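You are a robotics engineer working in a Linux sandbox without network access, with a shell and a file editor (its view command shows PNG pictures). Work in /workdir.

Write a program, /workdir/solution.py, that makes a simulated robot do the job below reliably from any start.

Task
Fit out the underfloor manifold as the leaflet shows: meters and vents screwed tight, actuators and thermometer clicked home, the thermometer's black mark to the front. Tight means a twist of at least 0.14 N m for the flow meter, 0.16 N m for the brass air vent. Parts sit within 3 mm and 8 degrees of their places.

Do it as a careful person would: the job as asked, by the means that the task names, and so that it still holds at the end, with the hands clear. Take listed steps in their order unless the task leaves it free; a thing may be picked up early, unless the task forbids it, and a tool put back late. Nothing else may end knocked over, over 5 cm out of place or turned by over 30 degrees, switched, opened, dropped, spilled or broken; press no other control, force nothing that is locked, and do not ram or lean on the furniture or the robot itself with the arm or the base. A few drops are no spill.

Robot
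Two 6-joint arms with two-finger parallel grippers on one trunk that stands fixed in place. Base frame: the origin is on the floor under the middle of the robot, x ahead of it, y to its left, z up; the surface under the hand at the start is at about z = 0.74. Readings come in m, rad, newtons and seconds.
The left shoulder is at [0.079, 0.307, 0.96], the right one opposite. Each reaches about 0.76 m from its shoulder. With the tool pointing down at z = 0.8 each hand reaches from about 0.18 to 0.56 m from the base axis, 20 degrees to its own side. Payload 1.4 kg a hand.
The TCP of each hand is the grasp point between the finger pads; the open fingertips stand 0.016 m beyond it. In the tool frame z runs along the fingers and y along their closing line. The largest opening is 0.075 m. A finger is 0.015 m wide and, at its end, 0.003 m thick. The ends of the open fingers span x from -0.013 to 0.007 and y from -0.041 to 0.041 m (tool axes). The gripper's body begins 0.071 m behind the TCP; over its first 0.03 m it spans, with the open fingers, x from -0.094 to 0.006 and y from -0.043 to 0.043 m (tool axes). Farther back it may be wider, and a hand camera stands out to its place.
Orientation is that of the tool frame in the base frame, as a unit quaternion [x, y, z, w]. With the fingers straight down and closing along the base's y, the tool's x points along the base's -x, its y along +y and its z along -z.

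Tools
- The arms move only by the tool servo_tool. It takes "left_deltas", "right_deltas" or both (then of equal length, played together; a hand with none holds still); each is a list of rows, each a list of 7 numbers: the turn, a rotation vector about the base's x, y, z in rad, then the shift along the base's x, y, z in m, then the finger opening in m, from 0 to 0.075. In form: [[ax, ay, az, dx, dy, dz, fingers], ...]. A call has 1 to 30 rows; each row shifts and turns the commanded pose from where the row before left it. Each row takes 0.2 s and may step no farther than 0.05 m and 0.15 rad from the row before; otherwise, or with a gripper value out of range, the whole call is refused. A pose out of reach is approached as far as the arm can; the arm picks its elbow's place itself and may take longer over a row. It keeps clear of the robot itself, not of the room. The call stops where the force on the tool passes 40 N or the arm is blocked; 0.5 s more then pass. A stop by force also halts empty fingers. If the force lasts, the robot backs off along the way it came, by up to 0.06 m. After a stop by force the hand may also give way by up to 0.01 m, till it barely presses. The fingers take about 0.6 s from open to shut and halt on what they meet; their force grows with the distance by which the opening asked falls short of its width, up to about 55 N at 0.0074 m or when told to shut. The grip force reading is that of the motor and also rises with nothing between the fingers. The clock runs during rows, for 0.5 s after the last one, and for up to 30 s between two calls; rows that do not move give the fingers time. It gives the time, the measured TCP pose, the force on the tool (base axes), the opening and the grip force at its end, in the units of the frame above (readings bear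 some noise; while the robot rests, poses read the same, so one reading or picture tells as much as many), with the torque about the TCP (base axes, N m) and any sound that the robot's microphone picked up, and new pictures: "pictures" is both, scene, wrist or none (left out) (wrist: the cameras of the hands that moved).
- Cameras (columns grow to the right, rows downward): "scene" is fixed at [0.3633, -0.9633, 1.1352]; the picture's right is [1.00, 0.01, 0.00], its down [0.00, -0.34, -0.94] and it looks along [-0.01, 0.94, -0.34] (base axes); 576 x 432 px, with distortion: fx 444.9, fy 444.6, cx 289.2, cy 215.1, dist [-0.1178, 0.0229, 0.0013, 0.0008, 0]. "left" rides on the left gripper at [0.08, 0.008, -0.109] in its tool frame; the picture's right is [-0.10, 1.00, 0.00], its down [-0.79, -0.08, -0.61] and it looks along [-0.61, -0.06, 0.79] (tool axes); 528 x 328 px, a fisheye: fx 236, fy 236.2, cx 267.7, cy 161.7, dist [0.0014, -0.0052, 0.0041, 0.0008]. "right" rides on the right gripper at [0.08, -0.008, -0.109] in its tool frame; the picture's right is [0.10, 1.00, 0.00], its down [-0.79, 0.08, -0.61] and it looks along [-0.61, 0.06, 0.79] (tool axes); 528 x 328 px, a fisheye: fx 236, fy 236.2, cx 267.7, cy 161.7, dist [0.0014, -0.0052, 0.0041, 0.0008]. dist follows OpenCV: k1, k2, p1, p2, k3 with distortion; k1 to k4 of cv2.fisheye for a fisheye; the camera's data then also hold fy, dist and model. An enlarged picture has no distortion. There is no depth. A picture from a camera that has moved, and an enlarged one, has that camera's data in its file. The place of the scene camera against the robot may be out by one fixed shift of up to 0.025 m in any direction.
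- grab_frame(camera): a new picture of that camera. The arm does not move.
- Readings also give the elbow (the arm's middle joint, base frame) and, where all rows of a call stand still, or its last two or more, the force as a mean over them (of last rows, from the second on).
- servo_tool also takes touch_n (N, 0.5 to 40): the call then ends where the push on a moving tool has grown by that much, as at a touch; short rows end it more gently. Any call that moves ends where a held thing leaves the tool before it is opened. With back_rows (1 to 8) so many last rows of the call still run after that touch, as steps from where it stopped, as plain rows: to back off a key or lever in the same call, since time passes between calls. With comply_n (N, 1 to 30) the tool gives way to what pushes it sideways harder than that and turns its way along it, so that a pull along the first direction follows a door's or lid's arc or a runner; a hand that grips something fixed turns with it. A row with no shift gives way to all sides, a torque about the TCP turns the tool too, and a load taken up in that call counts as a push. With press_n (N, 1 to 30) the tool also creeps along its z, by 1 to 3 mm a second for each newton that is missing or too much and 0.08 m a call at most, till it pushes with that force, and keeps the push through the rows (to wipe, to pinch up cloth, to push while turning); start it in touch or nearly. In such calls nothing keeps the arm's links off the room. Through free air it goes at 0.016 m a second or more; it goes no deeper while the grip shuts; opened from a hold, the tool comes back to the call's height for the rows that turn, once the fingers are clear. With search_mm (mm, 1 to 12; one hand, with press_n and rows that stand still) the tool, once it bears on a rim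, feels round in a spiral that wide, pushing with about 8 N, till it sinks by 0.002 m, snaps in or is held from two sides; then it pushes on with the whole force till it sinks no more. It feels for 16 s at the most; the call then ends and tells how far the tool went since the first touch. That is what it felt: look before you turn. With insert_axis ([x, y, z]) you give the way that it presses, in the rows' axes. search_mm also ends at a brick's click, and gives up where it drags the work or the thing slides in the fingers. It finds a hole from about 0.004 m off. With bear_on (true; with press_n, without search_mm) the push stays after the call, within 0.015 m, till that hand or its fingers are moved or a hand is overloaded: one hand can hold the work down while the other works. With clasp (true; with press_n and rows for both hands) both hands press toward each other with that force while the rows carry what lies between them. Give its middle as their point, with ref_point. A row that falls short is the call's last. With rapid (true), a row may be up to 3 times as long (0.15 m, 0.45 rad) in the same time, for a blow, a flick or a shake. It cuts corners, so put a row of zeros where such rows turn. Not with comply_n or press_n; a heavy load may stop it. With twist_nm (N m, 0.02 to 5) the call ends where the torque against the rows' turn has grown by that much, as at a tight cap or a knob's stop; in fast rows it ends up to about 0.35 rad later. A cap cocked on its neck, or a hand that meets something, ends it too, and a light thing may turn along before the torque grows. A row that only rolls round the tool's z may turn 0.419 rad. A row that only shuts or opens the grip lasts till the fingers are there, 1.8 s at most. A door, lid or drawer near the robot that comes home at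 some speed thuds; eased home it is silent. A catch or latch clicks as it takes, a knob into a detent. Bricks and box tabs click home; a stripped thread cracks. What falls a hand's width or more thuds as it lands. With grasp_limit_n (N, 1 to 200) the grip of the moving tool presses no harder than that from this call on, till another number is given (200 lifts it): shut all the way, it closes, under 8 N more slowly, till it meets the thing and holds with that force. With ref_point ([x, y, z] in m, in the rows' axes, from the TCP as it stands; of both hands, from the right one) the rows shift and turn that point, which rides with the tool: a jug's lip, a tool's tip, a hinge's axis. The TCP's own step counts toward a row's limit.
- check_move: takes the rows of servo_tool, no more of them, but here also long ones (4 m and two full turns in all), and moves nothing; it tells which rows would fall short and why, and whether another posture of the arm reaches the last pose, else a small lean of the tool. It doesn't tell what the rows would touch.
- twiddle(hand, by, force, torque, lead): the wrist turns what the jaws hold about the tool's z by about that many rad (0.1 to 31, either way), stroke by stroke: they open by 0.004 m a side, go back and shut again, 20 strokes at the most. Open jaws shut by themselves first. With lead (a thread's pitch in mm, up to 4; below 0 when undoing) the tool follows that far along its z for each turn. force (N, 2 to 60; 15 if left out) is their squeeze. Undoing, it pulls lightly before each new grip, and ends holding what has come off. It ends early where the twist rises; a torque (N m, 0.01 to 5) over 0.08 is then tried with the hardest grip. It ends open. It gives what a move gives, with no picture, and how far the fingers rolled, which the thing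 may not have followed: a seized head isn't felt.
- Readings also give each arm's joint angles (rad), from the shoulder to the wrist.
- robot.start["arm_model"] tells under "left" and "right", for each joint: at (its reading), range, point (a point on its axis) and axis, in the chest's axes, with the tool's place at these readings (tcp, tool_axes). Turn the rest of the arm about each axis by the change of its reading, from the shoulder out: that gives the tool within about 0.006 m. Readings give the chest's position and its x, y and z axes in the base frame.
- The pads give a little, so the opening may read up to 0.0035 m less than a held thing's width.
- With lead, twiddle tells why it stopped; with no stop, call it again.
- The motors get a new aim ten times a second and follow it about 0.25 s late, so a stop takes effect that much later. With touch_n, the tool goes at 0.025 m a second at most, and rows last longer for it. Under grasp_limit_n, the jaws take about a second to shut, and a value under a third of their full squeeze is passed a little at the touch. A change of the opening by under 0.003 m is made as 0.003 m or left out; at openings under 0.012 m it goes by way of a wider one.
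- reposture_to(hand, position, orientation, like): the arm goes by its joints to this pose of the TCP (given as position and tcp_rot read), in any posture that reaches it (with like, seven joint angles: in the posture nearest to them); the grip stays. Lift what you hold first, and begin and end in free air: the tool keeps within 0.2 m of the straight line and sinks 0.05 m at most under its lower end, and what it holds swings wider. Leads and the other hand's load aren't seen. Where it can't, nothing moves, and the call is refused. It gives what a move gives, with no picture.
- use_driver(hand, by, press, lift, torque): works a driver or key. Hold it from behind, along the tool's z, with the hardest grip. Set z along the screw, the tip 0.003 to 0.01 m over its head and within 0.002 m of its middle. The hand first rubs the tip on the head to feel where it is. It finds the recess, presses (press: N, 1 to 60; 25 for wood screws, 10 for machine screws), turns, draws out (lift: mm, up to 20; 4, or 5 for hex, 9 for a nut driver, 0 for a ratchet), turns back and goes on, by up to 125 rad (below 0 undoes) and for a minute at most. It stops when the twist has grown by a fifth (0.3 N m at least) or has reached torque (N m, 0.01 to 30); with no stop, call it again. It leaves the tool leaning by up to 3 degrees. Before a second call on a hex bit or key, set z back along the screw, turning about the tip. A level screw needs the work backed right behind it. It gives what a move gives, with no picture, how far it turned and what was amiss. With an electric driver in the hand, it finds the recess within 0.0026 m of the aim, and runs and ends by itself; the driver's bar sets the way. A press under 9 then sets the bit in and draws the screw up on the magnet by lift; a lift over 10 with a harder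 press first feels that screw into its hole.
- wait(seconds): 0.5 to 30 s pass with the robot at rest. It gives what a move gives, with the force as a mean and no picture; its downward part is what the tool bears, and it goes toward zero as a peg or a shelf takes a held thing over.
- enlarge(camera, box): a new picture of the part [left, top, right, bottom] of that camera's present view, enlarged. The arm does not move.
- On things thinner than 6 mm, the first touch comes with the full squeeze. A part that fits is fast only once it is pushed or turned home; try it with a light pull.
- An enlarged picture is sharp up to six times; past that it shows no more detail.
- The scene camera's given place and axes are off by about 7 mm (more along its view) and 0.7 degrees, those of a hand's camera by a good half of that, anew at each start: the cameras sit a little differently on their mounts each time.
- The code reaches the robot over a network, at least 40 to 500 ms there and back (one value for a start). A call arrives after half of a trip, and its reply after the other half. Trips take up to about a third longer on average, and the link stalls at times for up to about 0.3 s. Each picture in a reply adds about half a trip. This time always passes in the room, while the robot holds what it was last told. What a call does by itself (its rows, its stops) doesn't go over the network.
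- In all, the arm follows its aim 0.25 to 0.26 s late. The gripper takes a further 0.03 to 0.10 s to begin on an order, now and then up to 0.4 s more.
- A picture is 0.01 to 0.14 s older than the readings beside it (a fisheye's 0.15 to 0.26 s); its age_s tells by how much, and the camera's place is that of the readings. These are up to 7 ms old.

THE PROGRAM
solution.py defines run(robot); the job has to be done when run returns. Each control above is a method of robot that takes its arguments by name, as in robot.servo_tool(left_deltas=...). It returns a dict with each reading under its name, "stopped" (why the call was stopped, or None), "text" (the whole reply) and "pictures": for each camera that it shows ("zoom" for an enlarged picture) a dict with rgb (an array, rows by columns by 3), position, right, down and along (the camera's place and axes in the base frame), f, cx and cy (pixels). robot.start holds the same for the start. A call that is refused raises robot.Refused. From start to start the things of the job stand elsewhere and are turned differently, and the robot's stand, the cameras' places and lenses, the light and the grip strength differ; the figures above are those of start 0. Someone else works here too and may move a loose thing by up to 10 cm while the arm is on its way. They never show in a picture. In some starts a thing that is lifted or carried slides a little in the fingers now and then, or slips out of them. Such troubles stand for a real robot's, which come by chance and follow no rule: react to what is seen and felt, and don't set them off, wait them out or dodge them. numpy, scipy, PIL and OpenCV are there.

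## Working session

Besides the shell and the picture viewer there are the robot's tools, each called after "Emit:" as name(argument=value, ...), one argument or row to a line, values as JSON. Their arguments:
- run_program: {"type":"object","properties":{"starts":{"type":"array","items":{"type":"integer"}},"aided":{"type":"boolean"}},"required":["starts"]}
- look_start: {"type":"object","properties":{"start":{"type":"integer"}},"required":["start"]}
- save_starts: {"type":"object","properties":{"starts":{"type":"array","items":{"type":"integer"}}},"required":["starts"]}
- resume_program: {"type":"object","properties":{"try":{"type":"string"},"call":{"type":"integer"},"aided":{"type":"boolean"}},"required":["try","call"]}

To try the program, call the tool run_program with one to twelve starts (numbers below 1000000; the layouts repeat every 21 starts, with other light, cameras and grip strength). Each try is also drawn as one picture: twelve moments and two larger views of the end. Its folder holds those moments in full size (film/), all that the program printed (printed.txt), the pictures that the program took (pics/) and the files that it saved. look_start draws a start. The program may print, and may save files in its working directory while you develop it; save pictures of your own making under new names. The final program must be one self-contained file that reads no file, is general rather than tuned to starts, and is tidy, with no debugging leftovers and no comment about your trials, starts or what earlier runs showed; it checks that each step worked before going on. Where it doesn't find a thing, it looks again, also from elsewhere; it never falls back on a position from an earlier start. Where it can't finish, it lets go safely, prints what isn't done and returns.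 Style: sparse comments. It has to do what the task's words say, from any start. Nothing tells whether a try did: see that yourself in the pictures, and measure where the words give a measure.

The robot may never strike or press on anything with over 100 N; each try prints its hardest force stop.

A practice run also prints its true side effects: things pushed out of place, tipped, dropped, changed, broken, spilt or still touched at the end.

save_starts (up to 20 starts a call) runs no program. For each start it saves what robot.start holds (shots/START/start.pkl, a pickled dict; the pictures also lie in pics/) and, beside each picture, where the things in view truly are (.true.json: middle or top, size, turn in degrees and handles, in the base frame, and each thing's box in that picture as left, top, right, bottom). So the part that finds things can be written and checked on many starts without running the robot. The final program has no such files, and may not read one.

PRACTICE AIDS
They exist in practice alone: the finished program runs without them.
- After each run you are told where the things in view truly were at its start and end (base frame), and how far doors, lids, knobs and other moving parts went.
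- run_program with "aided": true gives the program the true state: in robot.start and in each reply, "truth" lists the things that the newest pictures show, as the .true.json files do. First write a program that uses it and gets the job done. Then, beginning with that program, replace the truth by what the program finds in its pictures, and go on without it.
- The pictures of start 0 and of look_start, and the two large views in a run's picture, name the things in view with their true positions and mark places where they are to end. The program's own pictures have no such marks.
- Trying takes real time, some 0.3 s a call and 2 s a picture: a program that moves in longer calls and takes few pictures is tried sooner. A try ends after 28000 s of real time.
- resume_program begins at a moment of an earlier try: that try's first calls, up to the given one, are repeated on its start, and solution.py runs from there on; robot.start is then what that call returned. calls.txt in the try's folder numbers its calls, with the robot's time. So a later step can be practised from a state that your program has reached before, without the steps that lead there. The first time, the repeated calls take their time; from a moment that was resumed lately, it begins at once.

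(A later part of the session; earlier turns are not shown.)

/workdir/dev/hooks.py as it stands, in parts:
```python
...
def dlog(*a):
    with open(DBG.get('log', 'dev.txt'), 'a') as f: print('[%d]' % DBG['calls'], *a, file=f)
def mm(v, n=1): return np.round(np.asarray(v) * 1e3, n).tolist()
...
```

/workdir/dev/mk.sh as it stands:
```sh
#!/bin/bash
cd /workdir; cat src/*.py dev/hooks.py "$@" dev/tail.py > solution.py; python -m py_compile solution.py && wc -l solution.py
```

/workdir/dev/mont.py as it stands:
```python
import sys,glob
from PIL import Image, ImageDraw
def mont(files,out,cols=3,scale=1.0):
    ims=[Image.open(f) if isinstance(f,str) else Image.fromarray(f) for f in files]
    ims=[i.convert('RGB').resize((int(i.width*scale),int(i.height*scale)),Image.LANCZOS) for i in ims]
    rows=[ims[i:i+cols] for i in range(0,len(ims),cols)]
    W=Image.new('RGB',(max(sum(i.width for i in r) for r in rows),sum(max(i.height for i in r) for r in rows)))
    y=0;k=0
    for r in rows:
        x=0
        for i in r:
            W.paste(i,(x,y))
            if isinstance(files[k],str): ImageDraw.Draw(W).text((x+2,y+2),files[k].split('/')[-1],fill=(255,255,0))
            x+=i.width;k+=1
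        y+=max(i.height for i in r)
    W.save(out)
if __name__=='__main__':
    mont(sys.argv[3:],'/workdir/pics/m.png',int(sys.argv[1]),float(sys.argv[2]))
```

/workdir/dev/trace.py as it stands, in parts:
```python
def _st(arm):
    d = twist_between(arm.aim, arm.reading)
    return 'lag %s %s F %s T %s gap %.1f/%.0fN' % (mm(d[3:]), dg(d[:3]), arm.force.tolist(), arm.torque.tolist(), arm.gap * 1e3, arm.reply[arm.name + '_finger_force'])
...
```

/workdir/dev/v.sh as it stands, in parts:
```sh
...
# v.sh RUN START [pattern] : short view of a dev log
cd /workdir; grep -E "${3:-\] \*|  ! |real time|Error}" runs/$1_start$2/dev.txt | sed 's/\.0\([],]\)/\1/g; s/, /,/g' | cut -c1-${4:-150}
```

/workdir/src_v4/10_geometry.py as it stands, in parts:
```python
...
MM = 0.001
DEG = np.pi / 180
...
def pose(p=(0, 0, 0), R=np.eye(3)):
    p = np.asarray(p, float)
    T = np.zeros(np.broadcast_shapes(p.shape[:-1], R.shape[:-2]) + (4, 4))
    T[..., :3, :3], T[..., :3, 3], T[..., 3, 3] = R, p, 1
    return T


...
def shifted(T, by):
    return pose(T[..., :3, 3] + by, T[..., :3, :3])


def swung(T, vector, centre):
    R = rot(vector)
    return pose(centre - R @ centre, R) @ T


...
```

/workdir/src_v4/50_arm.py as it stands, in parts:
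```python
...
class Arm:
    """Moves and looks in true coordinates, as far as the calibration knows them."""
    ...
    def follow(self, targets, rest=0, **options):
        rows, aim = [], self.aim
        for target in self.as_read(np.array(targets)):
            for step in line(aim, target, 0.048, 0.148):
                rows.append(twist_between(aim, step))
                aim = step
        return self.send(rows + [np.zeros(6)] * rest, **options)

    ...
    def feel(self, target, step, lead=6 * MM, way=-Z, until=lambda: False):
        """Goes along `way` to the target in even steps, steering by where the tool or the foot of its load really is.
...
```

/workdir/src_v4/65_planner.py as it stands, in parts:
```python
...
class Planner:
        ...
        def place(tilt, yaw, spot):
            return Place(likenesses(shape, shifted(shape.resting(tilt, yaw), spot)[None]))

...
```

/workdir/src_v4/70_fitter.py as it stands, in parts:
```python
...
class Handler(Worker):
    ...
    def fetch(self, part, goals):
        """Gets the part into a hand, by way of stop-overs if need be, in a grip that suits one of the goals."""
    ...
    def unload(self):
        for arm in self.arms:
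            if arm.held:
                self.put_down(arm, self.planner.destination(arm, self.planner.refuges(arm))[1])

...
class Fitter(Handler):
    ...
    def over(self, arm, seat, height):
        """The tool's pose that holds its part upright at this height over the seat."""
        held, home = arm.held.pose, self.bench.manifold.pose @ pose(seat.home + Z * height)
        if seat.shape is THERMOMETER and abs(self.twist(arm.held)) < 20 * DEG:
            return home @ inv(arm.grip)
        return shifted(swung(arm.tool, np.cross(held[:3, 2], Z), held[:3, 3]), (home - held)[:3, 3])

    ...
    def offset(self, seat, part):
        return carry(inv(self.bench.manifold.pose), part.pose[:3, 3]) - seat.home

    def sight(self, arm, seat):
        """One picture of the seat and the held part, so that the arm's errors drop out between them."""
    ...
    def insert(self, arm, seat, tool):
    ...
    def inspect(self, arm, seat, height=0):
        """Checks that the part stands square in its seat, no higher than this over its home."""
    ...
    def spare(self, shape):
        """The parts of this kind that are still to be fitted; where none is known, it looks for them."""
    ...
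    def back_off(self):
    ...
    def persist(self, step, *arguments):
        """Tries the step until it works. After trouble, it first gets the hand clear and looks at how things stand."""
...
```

```bash
cd /workdir && sed -n 205,268p src/20_shapes.py | cut -c1-230
```

```text
def sleeve_shape(name, tint, r, bore, height):
    s = Shape(name, tint, (0, 90), (10.5, 13))
    s.cylinder(r, 0, height, sides=6)
    for z in (0.1, height - 0.1):
        s.ring(r, z)
        s.ring(bore, z)
    for radius, z in (((r + bore) / 2, 0), (r, height / 2), ((r + bore) / 2, height)):
        s.paint_round(tint, radius, z)
    return s.finish()


def actuator_shape():
    s = Shape("actuator", "white", (0, 93, 180), (22, 30), (8, 37))
    s.cylinder(20, 0, 40, sides=14)
    s.cylinder(17.5, 40, 44)
    s.cylinder(11, 44, 50)
    s.cylinder(10, 50, 51)
    for r, z in ((19.95, 0), (12.2, 0), (18, 44), (11, 46), (10.05, 51)):
        s.ring(r, z)
    s.ring(20.2, 12.5, stripe=True)
    for r, z in ((16, 0), (20, 5), (20, 22), (20, 35), (15, 45)):
        s.paint_round("white", r, z)
    s.paint_round("blue", 6, 51)
    s.paint_round("blue", 11, 48.5)
    return s.finish()


def block_shape(*sides):
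    s = Shape("block")
    s.box(*sides)
    return s.finish()


MANIFOLD, RACK = manifold_shape(), rack_shape()
STAND, BARS = block_shape(-100, 175, -440, 440, 790, 860), block_shape(-205, 180, -65, 65, 0, 110)
METER, VENT, THERMOMETER, ACTUATOR = meter_shape(), vent_shape(), thermometer_shape(), actuator_shape()
COLLAR = sleeve_shape("locking collar", "red", 13.15, 8.4, 18)
RING = sleeve_shape("adapter ring", "grey", 17.46, 11.1, 15)
RACK_HOLES = list(zip([METER] * 4 + [VENT] * 2 + [THERMOMETER], MM * np.array(
    [(-55, -75, 14), (-55, -15, 14), (0, -75, 14), (0, -15, 14), (58, -70, 14), (58, 0, 14), (-20, 65, 4)])))
NEEDED = {COLLAR: 4, ACTUATOR: 4, RING: 4, VENT: 2, METER: 4, THERMOMETER: 1}

# Sections of a finger along the tool's z: its back edge and its thickness.
FINGER = np.array([(16, -7, 3.2), (9, -14, 4.5), (2, -21, 5.8), (-6, -30, 7.3), (-14, -38, 10), (-23, -48, 14),
                   (-33, -61, 20), (-44, -100, 31), (-58, -100, 33)])


def sheet(a, b, c, d, step):
    """Points over the four-cornered patch between the lines ab and cd."""
    a, b, c, d = np.array([a, b, c, d], float)
    rows = int(max(norm(c - a), norm(d - b)) / step) + 2
    return np.vstack([np.linspace(p, q, int(norm(q - p) / step) + 2)
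                      for p, q in zip(np.linspace(a, c, rows), np.linspace(b, d, rows))])


def finger_cloud():
    sections = [[(6, 0, z), (6, thick, z), ((6 + back) / 2, thick, z), (back, thick if z < -20 else thick / 2, z), (back, 0, z)]
                for z, back, thick in FINGER]
    return np.unique(np.vstack([sheet(p[i - 1], p[i], q[i - 1], q[i], 7 if p[0][2] > -10 else 11).round(1)
                                for p, q in zip(sections, sections[1:]) for i in range(5)]), axis=0) * MM


run 019 (53,72,46,70,50,54,34,35): 8/8 whole job; src at that point saved in src_v2
run 020 (42,43,44,45,47,48,52): 7/7 by truth list
```

```bash
cd /workdir && ls runs/027_start61/dbg | sed -n 305,320p; python dev/mont.py 3 0.7 runs/027_start61/dbg/031[2345]*; grep -n "10[12][0-9]\.[0-9]" runs/027_start61/calls.txt | head -30 | cut -c1-150
```

```text
0305.jpg
0306.jpg
0307.jpg
0308.jpg
0309.jpg
0310.jpg
0311.jpg
0312.jpg
0313.jpg
0314.jpg
0315.jpg
0316.jpg
0317.jpg
0318.jpg
0319.jpg
0320.jpg
732:732 1010.2 s servo_tool
733:733 1013.7 s servo_tool
734:734 1013.9 s grab_frame
735:735 1014.1 s grab_frame
736:736 1014.8 s enlarge
737:737 1017.0 s servo_tool
738:738 1018.0 s servo_tool
739:739 1019.1 s servo_tool
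740:740 1020.2 s servo_tool
741:741 1021.3 s servo_tool
742:742 1022.4 s servo_tool
743:743 1023.5 s servo_tool
744:744 1025.3 s servo_tool
745:745 1026.9 s servo_tool
746:746 1027.1 s enlarge
747:747 1027.3 s enlarge
748:748 1027.6 s enlarge
```

View /workdir/pics/m.png

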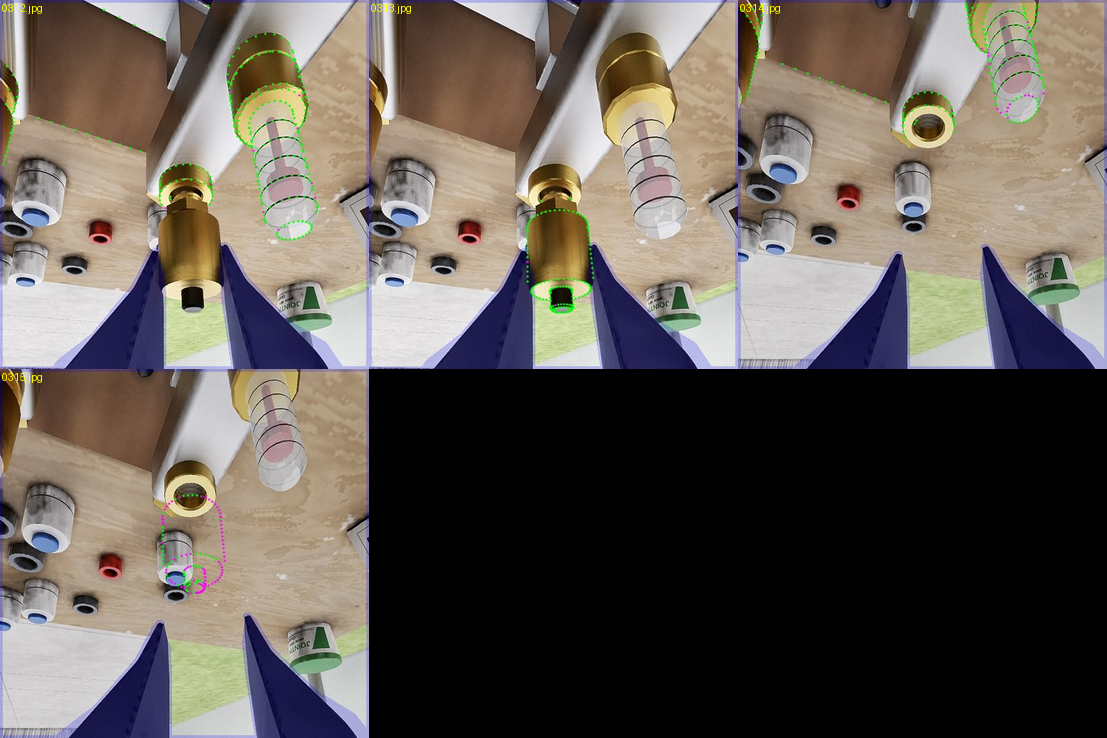

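```bash
cd /workdir && sed -n 128,204p src/20_shapes.py | cut -c1-200
```

```text
    port(-138, 48, 100, 120, 8, 3.4)
    s.box(-210, 210, -95, 95, 0, 17.9)
    s.rectangle(-210, 210, -95, 95, 18)
    s.rectangle(-85.2, 85.2, -89.9, -75.8, 18)
    s.paint("white", [(x, -83, 18) for x in (-80, 20, 80)] + [(x, -48, 75) for x in (-150, -130, -110)])
    s.paint("brown", grid((-190, -160, 150, 170, 195), (-82, 0, 82), [18]))
    for x in (-115, 115):
        s.rectangle(x - 12, x + 12, -88, 88, 20.6)
    for y, top, tint in ((48, 100, "red"), (-48, 75, "blue")):
        port(146.1, y, top, top + 10, 14, 8.1)
        s.box(-203, 178, y - 17, y + 17, top - 34, top)
        s.box(-188, -178, y - 23, y + 23, top, top + 20)
        s.paint(tint, [(-182.5, y + dy, top + 20) for dy in (-12, 0, 12)])
        for x in (-115, 115):
            s.box(x - 11, x + 11, y - 19, y + 19, 20, top - 30)
        for x in LOOPS:
            s.cylinder(10, top - 52, top - 30, x, y)
    return s.finish()


def rack_shape():
    s = Shape("rack", "pine")
    s.box(-85, 85, -105, 105, 0, 20)
    s.rectangle(-85, 85, -105, 105, 20)
    s.paint("pine", grid((-72, -28, 30, 74), (-94, -45, 28, 94), [20]))
    return s.finish()


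def meter_shape():
    s = Shape("flow meter", "brass", (0, 95), (20,), (13, 38, 50, 59))
    s.cylinder(6, 0, 8, sides=2)
    s.cylinder(11.73, 8, 23, sides=6)
    s.cylinder(7, 23, 62, sides=14)
    s.cylinder(4.2, 62, 66)
    for r, z in ((11.73, 8), (11.73, 23), (10.73, 24), (7, 24), (4.5, 66)):
        s.ring(r, z)
    for k in range(5):
        s.ring(7.18, 32.35 + 7 * k, stripe=True)
    s.paint_round("brass", 12, 15)
    s.paint_round("brass", 9.5, 24)
    s.paint_round("white", 7.2, 43)
    s.paint_round("white", 7.2, 58)
    return s.finish()


def vent_shape():
    s = Shape("air vent", "brass", (0, 90), (39,), (23, 31, 45, 58))
    s.cylinder(7.5, 0, 8, sides=2)
    s.cylinder(10.5, 8, 18)
    s.cylinder(14.94, 18, 47.5, sides=12)
    s.cylinder(13, 47, 50.7)
    s.cylinder(5, 51, 59, sides=4)
    s.cylinder(4, 59, 60)
    for r, z in ((6, 0), (14.94, 18), (13.42, 50.95), (5, 50.95), (5, 59), (4.2, 60)):
        s.ring(r, z)
    for z in (22, 32, 42):
        s.paint_round("brass", 15, z)
    s.paint_round("grey", 2, 60, count=4)
    return s.finish()


def thermometer_shape():
    s = Shape("thermometer", "pale", (180, 50, 90), (29, 23), plain=2 / 3)
    s.cylinder(3, 0, 20, sides=6)
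    s.cylinder(19.94, 20, 32.1, sides=5)
    s.cylinder(18.5, 32, 33)
    for r, z in ((2.7, 0.5), (19.94, 20), (19.94, 32.1), (18.88, 33)):
        s.ring(r, z)
    s.rectangle(-5, 5, -12.78, -8.5, 33.25, step=1)
    for r in (13.57, 16.6):
        s.outline([(r * np.cos(a), r * np.sin(a), 33.25) for a in np.linspace(-25, 205, 24) * DEG], closed=False)
    s.paint_round("pale", 6, 33)
    for r, z in ((3, 6), (13, 20), (20, 22), (20, 30)):
        s.paint_round("steel", r, z, count=18)
    s.paint("red", [(15 * np.cos(a), 15 * np.sin(a), 33) for a in np.array([-10, 30, 70]) * DEG])
    s.paint("blue", [(-15 * np.cos(a), 15 * np.sin(a), 33) for a in np.array([-10, 30, 70]) * DEG])
    return s.finish()
```

```bash
cd /workdir && cat dev/hooks.py dev/tail.py | cut -c1-200; cat dev/e8.py; cat > dev/e9.py <<'EOF'

class _Stop(Exception): pass
def _work(F):
    F.persist(F.look_round); F.persist(F.draw_near)
    rel = Arm.release
    for k, angs in ((4, (0, 5, 10, 20, 40)), (5, (0, 20, 40)), (0, (0, 5, 10, 20, 40)), (2, (0, 20, 40))):
        seat = F.seats[k]
        try:
            part = F.spare(seat.shape)[0]
            arm, tool = F.fetch(part, [F.place(seat, part)])
            def hook(arm, *a):
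                Arm.release = rel
                for ang in angs:
                    T = arm.goal; c = arm.held.pose[:3, 3].copy()
                    arm.follow([shifted(T, -3.5 * MM * Z)], rest=1)
                    dlog('* pressed', _st(arm), mm(F.offset(seat, part)))
                    for a_ in np.arange(5, ang + 1, 5) if 0 else ([ang] if ang else []):
                        arm.follow([shifted(swung(T, -Z * b * DEG, c), -3.5 * MM * Z) for b in np.arange(5, ang + 1, 5)], rest=1)
                    T2 = swung(T, -Z * ang * DEG, c)
                    dlog('* turned', ang, _st(arm), mm(F.offset(seat, part)), 'heard' in arm.reply['text'])
                    arm.follow([shifted(T2, z * MM * Z) for z in (0, 3, 6, 9)], rest=2)
                    up = F.offset(seat, part)[2]
                    dlog('* pulled', ang, _st(arm), mm(F.offset(seat, part)))
                    if arm.force[2] < -8:
                        arm.follow([T2]); break
                    arm.follow([shifted(T, 12 * MM * Z)], rest=2)
                    F.sight(arm, seat)
                    arm.feel(F.over(arm, seat, seat.rest), 2.5 * MM)
                rel(arm, *a)
            Arm.release = hook
            F.insert(arm, seat, tool)
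            F.inspect(arm, seat, seat.rest)
        except Trouble:
            Arm.release = rel
            F.back_off(); F.unload()
Fitter.work = _work
EOF
dev/mk.sh dev/trace.py dev/e9.py
```

```text
# ================================================================ DEV HOOKS
import pickle as _pickle, os as _os, time as _time, traceback as _tb
np.set_printoptions(precision=4, suppress=True, linewidth=200)
_N = [0]
DBG = dict(dir='dbg', calls=0, save=True)
def dlog(*a):
    with open(DBG.get('log', 'dev.txt'), 'a') as f: print('[%d]' % DBG['calls'], *a, file=f)
def mm(v, n=1): return np.round(np.asarray(v) * 1e3, n).tolist()
def dg(v, n=1): return np.round(np.asarray(v) / DEG, n).tolist()
def overlay(body, picture, others=(), k=1):
    im = np.ascontiguousarray(picture.rgb).copy()
    im[picture.blind > 0] = im[picture.blind > 0] * 0.8 + np.array([0, 0, 50])
    im = cv2.resize(im, None, fx=k, fy=k, interpolation=cv2.INTER_CUBIC)
    pts, _, _ = seen_edges(body, picture, others)
    t = edge_terms(body, picture, others, picture.soft)
    if t:
        w = (t[2] * np.exp(-0.5 * t[1] ** 2)).max(1)
        for u, wi in zip(picture.project(pts), w):
            cv2.circle(im, tuple(np.round((u * k + (k - 1) / 2) * 16).astype(int)), 16, (0, 255, 0) if wi > .3 else (255, 0, 255), -1, cv2.LINE_AA, 4)
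    return im
_search = search
def search(body, pictures, others, spread, **k):
    r = _search(body, pictures, others, spread, **k)
    if DBG['save'] and 'count' not in k:
        _N[0] += 1
        _os.makedirs(DBG['dir'], exist_ok=True)
        d = twist_between(body.pose, r.pose)
        dlog('   fit#%d %s s=%.2f n=%d u=%.0f d=%s %s' % (_N[0], body.shape.name, r.score, r.count, r.surprise, mm(d[3:]), dg(d[:3])))
        im = overlay(Body(body.shape, r.pose), pictures[-1], [o for o in others if o is not body])
        cv2.imwrite('%s/%04d.jpg' % (DBG['dir'], _N[0]), im[..., ::-1], [cv2.IMWRITE_JPEG_QUALITY, 88])
    return r
_hunt = hunt
def hunt(shape, picture, others, *a):
    r = _hunt(shape, picture, others, *a)
    if DBG['save']:
        _N[0] += 1; _os.makedirs(DBG['dir'], exist_ok=True)
        dlog('   hunt#%d %s s=%.2f c=%.2f n=%d at %s tilt %.0f' % (_N[0], shape.name, r.score, r.colour, r.count, mm(r.pose[:3, 3], 0), np.degrees(np.arccos(r.pose[2, 2].clip(-1, 1)))))
        cv2.imwrite('%s/%04d.jpg' % (DBG['dir'], _N[0]), overlay(Body(shape, r.pose), picture, others)[..., ::-1], [cv2.IMWRITE_JPEG_QUALITY, 88])
    return r
_KNOWN = ('time_s', 'left_', 'right_', 'chest', 'left joints', 'right joints', 'stops so far', 'stopped')
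class _Rec:
    def __init__(s, robot):
        s.seen = {}; s._r = robot; s.start = robot.start; s.Refused = robot.Refused
        s._f = open('log.pkl', 'wb'); s._put('start', {}, robot.start)
    def _put(s, name, k, r):
        for t in r.get('truth') or []: s.seen[t['name'], tuple(t['centre'])] = t
        r = dict(r); r['pictures'] = {c: dict(p, rgb=cv2.imencode('.png', p['rgb'], [cv2.IMWRITE_PNG_COMPRESSION, 1])[1]) for c, p in r.get('pictures', {}).items()}
        _pickle.dump((name, k, r), s._f); s._f.flush()
    def note(s, tag, d): _pickle.dump(('note', tag, dict(d, pictures={})), s._f); s._f.flush()
    def __getattr__(s, name):
        def call(**k):
            r = getattr(s._r, name)(**k); DBG['calls'] += 1; s._put(name, k, r); s.last = r
            if name not in ('enlarge', 'grab_frame'):
                extra = [l for l in r['text'].split('\n') if l and not l.startswith(_KNOWN)]
                if extra or r.get('stopped'): dlog('   !', name, 'stopped=%s' % r.get('stopped'), extra)
            return r
        return call
def readlog(path):
    f = open(path, 'rb')
    while True:
        try: name, k, r = _pickle.load(f)
        except Exception: return
        for p in r['pictures'].values(): p['rgb'] = cv2.imdecode(p['rgb'], 1)
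        yield name, k, r
_run = run
def run(robot):
    t = _time.time()
    try: _run(_Rec(robot))
    except Exception: dlog(_tb.format_exc()); print("CRASH", _tb.format_exc()[-80:])
    import resource; dlog('real time %.0f cpu %.0f mem %d' % (_time.time() - t, _time.process_time(), resource.getrusage(0).ru_maxrss // 1024))
_rng=np.random.default_rng(START);_left=[2]
_ins=Fitter.insert
def _ins2(s,arm,seat,tool):
    if _left[0] and arm.held.keyed_in:
        _left[0]-=1;sp=s.planner.spots(arm.held);p=min(sp,key=lambda q:norm(q-arm.base)+_rng.uniform(0,.05))
        s.travel(arm,arm.aloft(pose(p,attitude(heading(p-arm.base),_rng.uniform(10,75)*DEG)),TABLE+_rng.uniform(.13,.2)))
        arm.read(arm.call('servo_tool',**{arm.name+'_deltas':[[0.]*6+[.055]]*3}));dlog('* DROP thermometer',mm(arm.held.middle,0));arm.call('wait',seconds=3)
        r=arm.call('grab_frame',camera='scene');dlog('* TRUTH',[mm(t['centre'],0) for t in r.get('truth',[]) if 'thermo' in t['name']])
        arm.send([np.zeros(6)]*5)
    return _ins(s,arm,seat,tool)
Fitter.insert=_ins2
_take=Handler.take
def _take2(s,arm,part,*a):
    part.keyed_in=part.keyed;_take(s,arm,part,*a)
Handler.take=_take2
print=lambda *a,**k: k and __import__('builtins').print(*a,**k)
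def _work(F):
    if all(F.persist(step) for step in (F.look_round,F.draw_near)):
        __import__('builtins').print('thermometer',F.persist(F.fit_out,F.seats[10]),'drops left',_left)
Fitter.work=_work;Fitter.ATTEMPTS=14
_wrap(Planner, 'shove', after=lambda r, s, p: r[0] and '* shove %s %s %s' % (_pt(p), _tl(r[0], r[1][0]), mm(r[1][-1,:3,3]-r[1][0,:3,3], 0)))
_sp=Fitter.spare;_nf=[0]
def _sp2(s,shape):
    if _nf[0]>=2: raise Trouble('given up')
    try: r=_sp(s,shape);_nf[0]=0;return r
    except Trouble: _nf[0]+=1;s.look_again=(lambda:None) if _nf[0]>=2 else s.look_again;raise
Fitter.spare=_sp2
2488 solution.py
```

Emit:
run_program(
  starts=[3,11],
  aided=true,
)

```text
start 3: the program ran to its end; ended at 460 s after 413 calls; force stops 0; side effects: none; picture: runs/028_start3/film.png
truly, at the start (base frame, m): underfloor manifold middle [0.494, 0.077, 0.8], turned -94.0 degrees; red locking collar middle [0.262, 0.199, 0.749], turned 17.0 degrees; red locking collar middle [0.289, -0.091, 0.749], turned -67.0 degrees; red locking collar middle [0.316, 0.072, 0.749], turned -144.0 degrees; red locking collar middle [0.336, 0.21, 0.749], turned 166.0 degrees; grey adapter ring middle [0.312, -0.39, 0.747], turned 171.0 degrees; grey adapter ring middle [0.327, -0.032, 0.747], turned -102.0 degrees; grey adapter ring middle [0.464, -0.312, 0.747], turned -46.0 degrees; grey adapter ring middle [0.568, -0.387, 0.747], turned -91.0 degrees; flow meter middle [0.27, 0.465, 0.787], turned -55.0 degrees; flow meter middle [0.32, 0.5, 0.787], turned -55.0 degrees; flow meter middle [0.302, 0.42, 0.787], turned -55.0 degrees; flow meter middle [0.351, 0.455, 0.787], turned -55.0 degrees; brass air vent middle [0.339, 0.376, 0.784], turned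 -55.0 degrees; brass air vent middle [0.397, 0.416, 0.784], turned -55.0 degrees; dial thermometer middle [0.405, 0.517, 0.761], turned -55.0 degrees
truly, at the end (base frame, m): underfloor manifold middle [0.437, 0.056, 0.8], turned -96.0 degrees; red locking collar middle [0.262, 0.199, 0.749], turned 17.0 degrees; red locking collar middle [0.289, -0.091, 0.749], turned -67.0 degrees; red locking collar middle [0.373, -0.479, 0.749], turned 126.0 degrees; red locking collar middle [0.552, 0.391, 0.749], turned -104.0 degrees; grey adapter ring middle [0.312, -0.39, 0.747], turned 171.0 degrees; grey adapter ring middle [0.418, -0.404, 0.747], turned 167.0 degrees; grey adapter ring middle [0.464, -0.312, 0.747], turned -46.0 degrees; grey adapter ring middle [0.568, -0.387, 0.747], turned -91.0 degrees; flow meter middle [0.492, 0.134, 0.88], turned -114.0 degrees; flow meter middle [0.482, 0.024, 0.88], turned -144.0 degrees; flow meter middle [0.302, 0.42, 0.787], turned -55.0 degrees; flow meter middle [0.351, 0.455, 0.787], turned -55.0 degrees; brass air vent middle [0.374, -0.084, 0.852], turned -118.0 degrees; brass air vent middle [0.47, -0.094, 0.877], turned -144.0 degrees; dial thermometer middle [0.405, 0.517, 0.761], turned -55.0 degrees
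Not done: flow meter, flow meter, flow meter, flow meter, air vent, air vent, locking collar, locking collar, locking collar, locking collar, thermometer, adapter ring, adapter ring, adapter ring, adapter ring, actuator, actuator, actuator, actuator.

start 11: the program ran to its end; ended at 468 s after 422 calls; force stops 0; side effects: none; picture: runs/028_start11/film.png
truly, at the start (base frame, m): underfloor manifold middle [0.549, 0.007, 0.8], turned -97.0 degrees; red locking collar middle [0.295, 0.024, 0.749], turned 129.0 degrees; red locking collar middle [0.292, 0.152, 0.749], turned -163.0 degrees; red locking collar middle [0.342, -0.051, 0.749], turned -63.0 degrees; red locking collar middle [0.347, 0.142, 0.749], turned -17.0 degrees; grey adapter ring middle [0.367, 0.012, 0.747], turned -45.0 degrees; grey adapter ring middle [0.389, -0.184, 0.747], turned 113.0 degrees; grey adapter ring middle [0.658, -0.445, 0.747], turned -158.0 degrees; grey adapter ring middle [0.309, -0.416, 0.747], turned 121.0 degrees; flow meter middle [0.41, 0.446, 0.787], turned -97.0 degrees; flow meter middle [0.469, 0.439, 0.787], turned -97.0 degrees; flow meter middle [0.403, 0.392, 0.787], turned -97.0 degrees; flow meter middle [0.463, 0.384, 0.787], turned -97.0 degrees; brass air vent middle [0.401, 0.333, 0.784], turned -97.0 degrees; brass air vent middle [0.47, 0.325, 0.784], turned -97.0 degrees; dial thermometer middle [0.544, 0.394, 0.761], turned -97.0 degrees
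truly, at the end (base frame, m): underfloor manifold middle [0.436, 0.049, 0.8], turned -94.0 degrees; red locking collar middle [0.295, 0.024, 0.749], turned 129.0 degrees; red locking collar middle [0.292, 0.152, 0.749], turned -163.0 degrees; red locking collar middle [0.341, -0.528, 0.749], turned -139.0 degrees; red locking collar middle [0.463, 0.556, 0.749], turned 43.0 degrees; grey adapter ring middle [0.311, -0.27, 0.747], turned -75.0 degrees; grey adapter ring middle [0.415, -0.453, 0.747], turned 83.0 degrees; grey adapter ring middle [0.658, -0.445, 0.747], turned -158.0 degrees; grey adapter ring middle [0.309, -0.416, 0.747], turned 121.0 degrees; flow meter middle [0.49, 0.127, 0.88], turned 180.0 degrees; flow meter middle [0.482, 0.018, 0.88], turned 172.0 degrees; flow meter middle [0.403, 0.392, 0.787], turned -97.0 degrees; flow meter middle [0.463, 0.384, 0.787], turned -97.0 degrees; brass air vent middle [0.377, -0.093, 0.852], turned -163.0 degrees; brass air vent middle [0.472, -0.101, 0.877], turned -169.0 degrees; dial thermometer middle [0.544, 0.394, 0.761], turned -97.0 degrees
Not done: flow meter, flow meter, flow meter, flow meter, air vent, air vent, locking collar, locking collar, locking collar, locking collar, thermometer, adapter ring, adapter ring, adapter ring, adapter ring, actuator, actuator, actuator, actuator.
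```

```bash
cd /workdir && for s in 3 11; do grep -h "\* insert\|\* pulled [0-9]\|\* turned [24]0\|TROUBLE\|  ! " runs/028_start$s/dev.txt | sed 's/\.0\([],]\)/\1/g; s/, /,/g; s/  */ /g; s/T \[[^]]*\] gap [^ ]*//' | cut -c1-120; done
```

```text
[216] * insert air vent l [370,-83,863] az -51 lean 15 room 37
[235] * pulled 0 lag [1.9,-1.1,-0.8] [-0.3,-0.2,-0.4] F [-1.4,1.9,-2.01]  [2.3,1.8,14.5]
[248] * pulled 5 lag [1,1,-4.8] [0.4,-0.1,0.8] F [-0.35,0.4,-10.61]  [-0.1,0.3,7]
[269] * insert air vent l [464,-93,887] az -36 lean 30 room 28
[284] * pulled 0 lag [1.3,1.6,-1.8] [0.1,0.1,0.5] F [-1.5,1.41,-1.95]  [1.3,3.2,14]
[295] * turned 20 lag [0.5,3.8,3.2] [0.3,0,1.5] F [-0.8,2.1,1.4]  [0.6,-0.3,4.9] False
[296] * pulled 20 lag [1.1,3.6,-6.6] [0.6,0.2,1] F [-2.39,1.83,-11.71]  [-0.1,0.4,7.4]
[317] * insert flow meter l [490,132,869] az -21 lean 8 room 25
[334] * pulled 0 lag [1.5,0.2,-3.4] [-0.1,-0.3,0] F [0.85,-0.02,-1.11]  [-0.2,1.6,10.4]
[344] * pulled 5 lag [1.8,0.5,-0.5] [-0.1,-0.4,1] F [-3.81,1.26,-1]  [0.7,2.4,14.7]
[357] * pulled 10 lag [-0.1,0.6,-6.3] [0.1,0.1,1.1] F [-5.73,1.5,-12.32]  [0.6,0,7]
[378] * insert flow meter l [477,24,869] az -36 lean 15 room 30
[394] * pulled 0 lag [2,0.4,-2] [0,-0.4,0.1] F [-2.06,1.43,-1.19]  [1.2,1.7,11.7]
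[405] * turned 20 lag [1.5,1.4,3.4] [0,-0.4,1.5] F [0.6,-0.8,7.6]  [-0.9,0.6,4.2] False
[406] * pulled 20 lag [2.4,1.2,-6.6] [0.3,-0.1,1.3] F [-4.18,2.26,-11.69]  [-0.6,0.9,6.7]
[221] * insert air vent l [371,-92,863] az -50 lean 15 room 33
[237] * pulled 0 lag [1.5,-1.6,-2.7] [-0.4,0,0.2] F [0.51,-0.49,-2.51]  [2.4,1.6,13.5]
[252] * pulled 5 lag [-0.3,-0.1,-4.5] [0.1,0.4,0.8] F [-2.34,1.89,-7.53]  [0.3,-0.1,6.2]
[264] * pulled 10 lag [-0.3,-1.1,-4.5] [-0,0.4,0.6] F [-3.59,3.3,-12.81]  [0.3,0.5,6.5]
[285] * insert air vent l [466,-97,888] az -50 lean 30 room 25
[298] * pulled 0 lag [1.9,-1.3,1.7] [-0.1,-0.2,0.1] F [-2.35,2.67,-2.22]  [4.3,4.9,19.5]
[313] * turned 20 lag [1.8,0.7,5.7] [0.1,0,1.3] F [-3.8,3.4,1.6]  [0,1.7,4.6] False
[314] * pulled 20 lag [2.2,0.5,-4.6] [0.5,0.1,0.9] F [-2.7,1.17,-8.62]  [0.1,1.6,6.8]
[335] * insert flow meter l [487,127,871] az -20 lean 8 room 39
[354] * pulled 0 lag [2.9,1.2,-0.9] [-0.2,-0.8,0.5] F [-0.68,0.44,-1.46]  [0.7,2.9,11]
[365] * pulled 5 lag [1.7,2.1,-5.7] [0.1,-0.3,0.7] F [-4.67,1.42,-15.32]  [0.5,-0,6.6]
[387] * insert flow meter l [476,19,870] az -35 lean 15 room 31
[404] * pulled 0 lag [3.2,1.2,-1.6] [-0.1,-0.6,0.1] F [-1.25,0.65,-1.73]  [1.3,2.9,10.8]
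[414] * turned 20 lag [1.9,3.6,4.8] [0.2,-0.3,1.3] F [-4.2,3.8,3.9]  [-0.9,0.9,3.7] False
[415] * pulled 20 lag [1.8,1.9,-4.9] [0.5,0.2,0.9] F [-4,2.89,-12.24]  [0.1,0.9,6.5]
```

```bash
cd /workdir && sed -n 1,150p src/10_geometry.py | cut -c1-170
```

```text
"""Fits out the underfloor manifold: meters, vents, collars, thermometer, rings, actuators."""
import copy
import itertools
import re
from dataclasses import dataclass, replace
from functools import cached_property, lru_cache

import cv2
import numpy as np
from scipy.spatial.transform import Rotation

MM = 0.001
DEG = np.pi / 180
TABLE = 0.74
X, Y, Z = np.eye(3)


# ---------------------------------------------------------------- poses

def rot(vector):
    return Rotation.from_rotvec(np.reshape(vector, (-1, 3))).as_matrix().reshape(np.shape(vector) + (3,))


def unrot(matrix):
    return Rotation.from_matrix(matrix).as_rotvec()


def about(axis, angle):
    return rot(np.multiply.outer(angle, axis))


def norm(v):
    return np.linalg.norm(v, axis=-1)


def unit(v):
    return v / np.maximum(norm(v), 1e-12)[..., None]


def wrap(angle):
    return (angle + np.pi) % (2 * np.pi) - np.pi


def heading(v):
    return np.arctan2(v[..., 1], v[..., 0])


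def pose(p=(0, 0, 0), R=np.eye(3)):
    p = np.asarray(p, float)
    T = np.zeros(np.broadcast_shapes(p.shape[:-1], R.shape[:-2]) + (4, 4))
    T[..., :3, :3], T[..., :3, 3], T[..., 3, 3] = R, p, 1
    return T


def inv(T):
    return np.linalg.inv(T)


def carry(T, points):
    """Points given in the frame T (or in each of many), in the outer frame."""
    points = np.asarray(points, float)
    if points.ndim == 1:
        return T[..., :3, :3] @ points + T[..., :3, 3]
    return points @ np.swapaxes(T[..., :3, :3], -1, -2) + T[..., None, :3, 3]


def shifted(T, by):
    return pose(T[..., :3, 3] + by, T[..., :3, :3])


def swung(T, vector, centre):
    R = rot(vector)
    return pose(centre - R @ centre, R) @ T


def nudged(T, twist):
    return pose(T[..., :3, 3] + twist[..., 3:], rot(twist[..., :3]) @ T[..., :3, :3])


def twist_between(A, B):
    return np.r_[unrot(B[:3, :3] @ A[:3, :3].T), B[:3, 3] - A[:3, 3]]


def line(A, B, step, turn=0.13):
    twist = twist_between(A, B)
    n = max(1, int(np.ceil(max(norm(twist[:3]) / turn, norm(twist[3:]) / step))))
    return nudged(A, np.outer(np.arange(1, n + 1) / n, twist))


def grid(*axes):
    return np.stack(np.meshgrid(*axes, indexing="ij"), -1).reshape(-1, len(axes))


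def span(half, step):
    n = int(round(half / step))
    return np.arange(-n, n + 1) * step


def circle(radius, count):
    angles = np.arange(count) * 2 * np.pi / count
    return radius * np.c_[np.cos(angles), np.sin(angles), 0 * angles]


def attitude(yaw, lean):
    """Tool axes with a level closing line, the fingers leaning from straight down toward yaw."""
    return about(Z, yaw) @ about(Y, np.pi - lean)


# ---------------------------------------------------------------- arm kinematics

JOINT_LOW = np.array([-2.5, -1.535, 0.4, -1.535, -1.535, -2.059])
JOINT_HIGH = np.array([2.5, 2.059, 3.054, 1.535, 1.535, 2.059])
UPPER_ARM, FOREARM, ELBOW_BEND = 0.264, np.hypot(0.245, 0.06), np.arctan2(0.06, 0.245)
LINKS = np.array([[0.02, 0, 0], [0, 0, UPPER_ARM], [-0.06, 0, 0.245], [0, 0, 0.074], [0, 0, 0], [0.044, 0, 0.1663]])
JOINT_AXES = np.array([Z, Y, Y, Y, -X, Z])


def forward(base, q):
    """The tool's pose, and a point and the axis of each joint."""
    p, R, points, axes = base + np.zeros(q.shape[:-1] + (3,)), np.eye(3), [], []
    for i in range(6):
        R = R @ about(JOINT_AXES[i], q[..., i])
        points.append(p)
        axes.append(R @ JOINT_AXES[i])
        p = p + R @ LINKS[i]
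    return pose(p, R), np.stack(points, -2), np.stack(axes, -2)


def jacobian(q):
    """Columns of the tool's twist for a turn of each joint."""
    T, points, axes = forward(0, q)
    return np.concatenate([axes, np.cross(axes, T[..., None, :3, 3] - points)], -1).swapaxes(-1, -2)


def inverse(base, T):
    """Joint angles for tool poses, and how much farther the arm could stretch."""
    wrist = carry(T, -LINKS[5]) - base
    swing = heading(wrist)
    R = about(Z, -swing) @ T[..., :3, :3]
    pitch = np.arctan2(R[..., 0, 2], R[..., 2, 2]) % (2 * np.pi)
    side = np.arcsin(np.clip(R[..., 1, 2], -1, 1))
    out = norm(wrist[..., :2]) - LINKS[0, 0] - LINKS[3, 2] * np.sin(pitch)
    up = wrist[..., 2] - LINKS[3, 2] * np.cos(pitch)
    length = np.hypot(out, up)
    bend = np.arccos(np.clip((length ** 2 - UPPER_ARM ** 2 - FOREARM ** 2) / (2 * UPPER_ARM * FOREARM), -1, 1))
    shoulder = np.arctan2(out, up) - np.arctan2(FOREARM * np.sin(bend), UPPER_ARM + FOREARM * np.cos(bend))
    elbow = bend + ELBOW_BEND
    roll = heading((about(X, side) @ about(Y, -pitch) @ R)[..., 0])
    q = np.stack([swing, shoulder, elbow, pitch - shoulder - elbow, side, roll], -1)
    return q, UPPER_ARM + FOREARM - length
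```

```bash
cd /workdir && for d in runs/019_* runs/020_* runs/022_* runs/027_*; do n=$(grep -c "slipped" $d/printed.txt); [ $n -gt 0 ] && echo $d $(grep slipped $d/printed.txt | sed 's/Setback: the //; s/ slipped.*/,/' | tr '\n' ' '); done; grep -n "slipped" runs/027_start63/dev.txt; n=$(grep -n "actuator slipped" runs/027_start63/dev.txt | tail -1 | cut -d: -f1); sed -n $((n-22)),$((n+14))p runs/027_start63/dev.txt | sed 's/\.0\([],]\)/\1/g; s/, /,/g; s/  */ /g' | cut -c1-130
```

```text
runs/019_start34 actuator,
runs/019_start53 thermometer,
runs/020_start44 locking collar, actuator, actuator,
runs/020_start48 locking collar,
runs/022_start41 adapter ring,
runs/022_start55 actuator,
runs/027_start61 actuator, actuator, flow meter,
runs/027_start63 actuator,
1740:[1320] * TROUBLE the actuator slipped out of the fingers
[1304] * pressed twist 179.7
[1304] * DONE actuator [-28,-48] t=2086 cpu=144
[1305] send 20 lag [-1.5,0.8,3.7] [-0.4,0.2,0.6] F [-0.29,-0.58,0.72] T [0,0.05,-0.01] gap 73.1/0N
[1306] fit#391 manifold s=0.00 n=0 u=0 d=[0,0,0] [0,0,0]
[1306] fit#392 actuator s=0.51 n=152 u=0 d=[-0.4,3.8,-0.4] [-0,-0.1,0]
[1307] fit#393 actuator s=0.58 n=192 u=0 d=[-0.1,-0,0.3] [-0,-0.2,-0]
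[1307] * take actuator@[642,-359,765] r [637,-358,777] az -15 lean 30 room 34
[1308] send 4 lag [-0.4,1.2,1.6] [-0.2,0.2,0.6] F [0.48,-0.14,0.91] T [0,0.03,0.05] gap 53.4/0N
[1309] send 2 lag [-0.8,1,1.5] [-0,0.2,0] F [1.1,-0.6,1] T [0.02,0.04,-0.01] gap 53.0/0N
[1310] send 2 lag [-0.5,1,1.8] [-0.1,0,0] F [-0.6,0.1,0.3] T [0.01,0,0.06] gap 53.0/0N
[1311] send 2 lag [-0,0.6,1.8] [-0.1,0.1,-0.1] F [-0.2,0.2,1.4] T [0.03,0.01,0] gap 53.0/0N
[1312] send 2 lag [-0.6,0.1,2.3] [-0.1,0.1,-0.1] F [-1.4,-0.6,1.3] T [0,0.02,0.04] gap 53.0/0N
[1312] feel left -0.5 lag [-0.6,0.1,2.3] [-0.1,0.1,-0.1] F [-1.4,-0.6,1.3] T [0,0.02,0.04] gap 53.0/0N
[1313] send 2 lag [-0.2,0.6,1.6] [-0.1,0.1,-0.1] F [-2,0.4,0.8] T [0.02,0.02,0.01] gap 53.0/0N
[1313] feel left -1.1 lag [-0.2,0.6,1.6] [-0.1,0.1,-0.1] F [-2,0.4,0.8] T [0.02,0.02,0.01] gap 53.0/0N
[1314] send 2 lag [1.4,-0.4,2] [-0.1,-0.2,-0.1] F [-1.51,0.19,0.88] T [-0.01,0.06,-0.01] gap 39.7/21N
[1314] grasp 40.0 lag [1.4,-0.4,2] [-0.1,-0.2,-0.1] F [-1.51,0.19,0.88] T [-0.01,0.06,-0.01] gap 39.7/21N
[1315] send 4 lag [2.7,0.4,-6.4] [-0.1,-0.2,-0.1] F [0.6,0.4,-2.2] T [-0.01,-0.03,-0.02] gap 39.7/21N
[1318] fit#394 actuator s=0.58 n=181 u=1 d=[1.4,-0.5,-0] [-0,-0.4,0]
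[1318] grip True [14.2,-0.1,33.7] tilt [-28.5,-0.1]
[1318] * insert actuator r [377,5,877] az 74 lean 30 room 97
[1319] ! servo_tool stopped=stopped in row 6 (right hand): the held thing left the tool; the commanded pose is now the measured on
[1320] * TROUBLE the actuator slipped out of the fingers
[1321] send 2 lag [1,-0.9,2.4] [0,-0.4,-0.2] F [-1.15,-0.01,0.32] T [-0.01,-0.05,0.01] gap 13.6/0N
[1322] send 3 lag [-2.1,-0.1,-4.4] [-0,0.6,0.1] F [1.3,-0.8,-0.2] T [0,0.04,0] gap 13.6/0N
[1323] send 1 lag [3.3,-0.9,1.1] [-0.1,-1,-0] F [-1.8,0.1,-1.4] T [0.01,-0.02,0.01] gap 13.6/0N
[1324] send 9 lag [-1.6,-0.4,-2.5] [-0.2,0.9,-0.6] F [1.74,0.15,0.78] T [0.03,0.03,0] gap 77.9/0N
[1325] fit#395 manifold s=0.48 n=168 u=1 d=[2.7,-0.3,1.2] [0,-0.2,-0.1]
[1326] hunt#396 actuator s=0.62 c=0.86 n=194 at [774,-393,790] tilt 179
[1326] stock - + actuator(L179 az164)@[771,-393,766]
[1327] send 17 lag [1.6,-0.6,0.7] [-0.7,-0.6,0.6] F [-2.52,0.39,0.28] T [-0.01,-0.04,0] gap 72.8/0N
[1329] fit#397 manifold s=0.00 n=0 u=0 d=[0,0,0] [0,0,0]
[1329] fit#398 actuator s=0.59 n=122 u=0 d=[1.1,0.3,0.7] [0.6,-0.1,-0.6]
[1330] fit#399 actuator s=0.64 n=196 u=1 d=[0.1,-0.4,-1.7] [-0.4,0.2,-0.3]
[1330] * take actuator(L93 az-95)@[556,-293,760] r [556,-297,764] az -95 lean -18 room 37
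[1331] send 4 lag [-1.6,0,1.5] [-0.7,0.4,0.4] F [-2.1,0.42,0.41] T [-0.01,0,0.01] gap 53.0/0N
[1332] send 2 lag [-1.5,0.8,1.8] [-0.5,0.4,0.4] F [-3,1.1,0.8] T [-0.01,0.02,0.02] gap 53.0/0N
```

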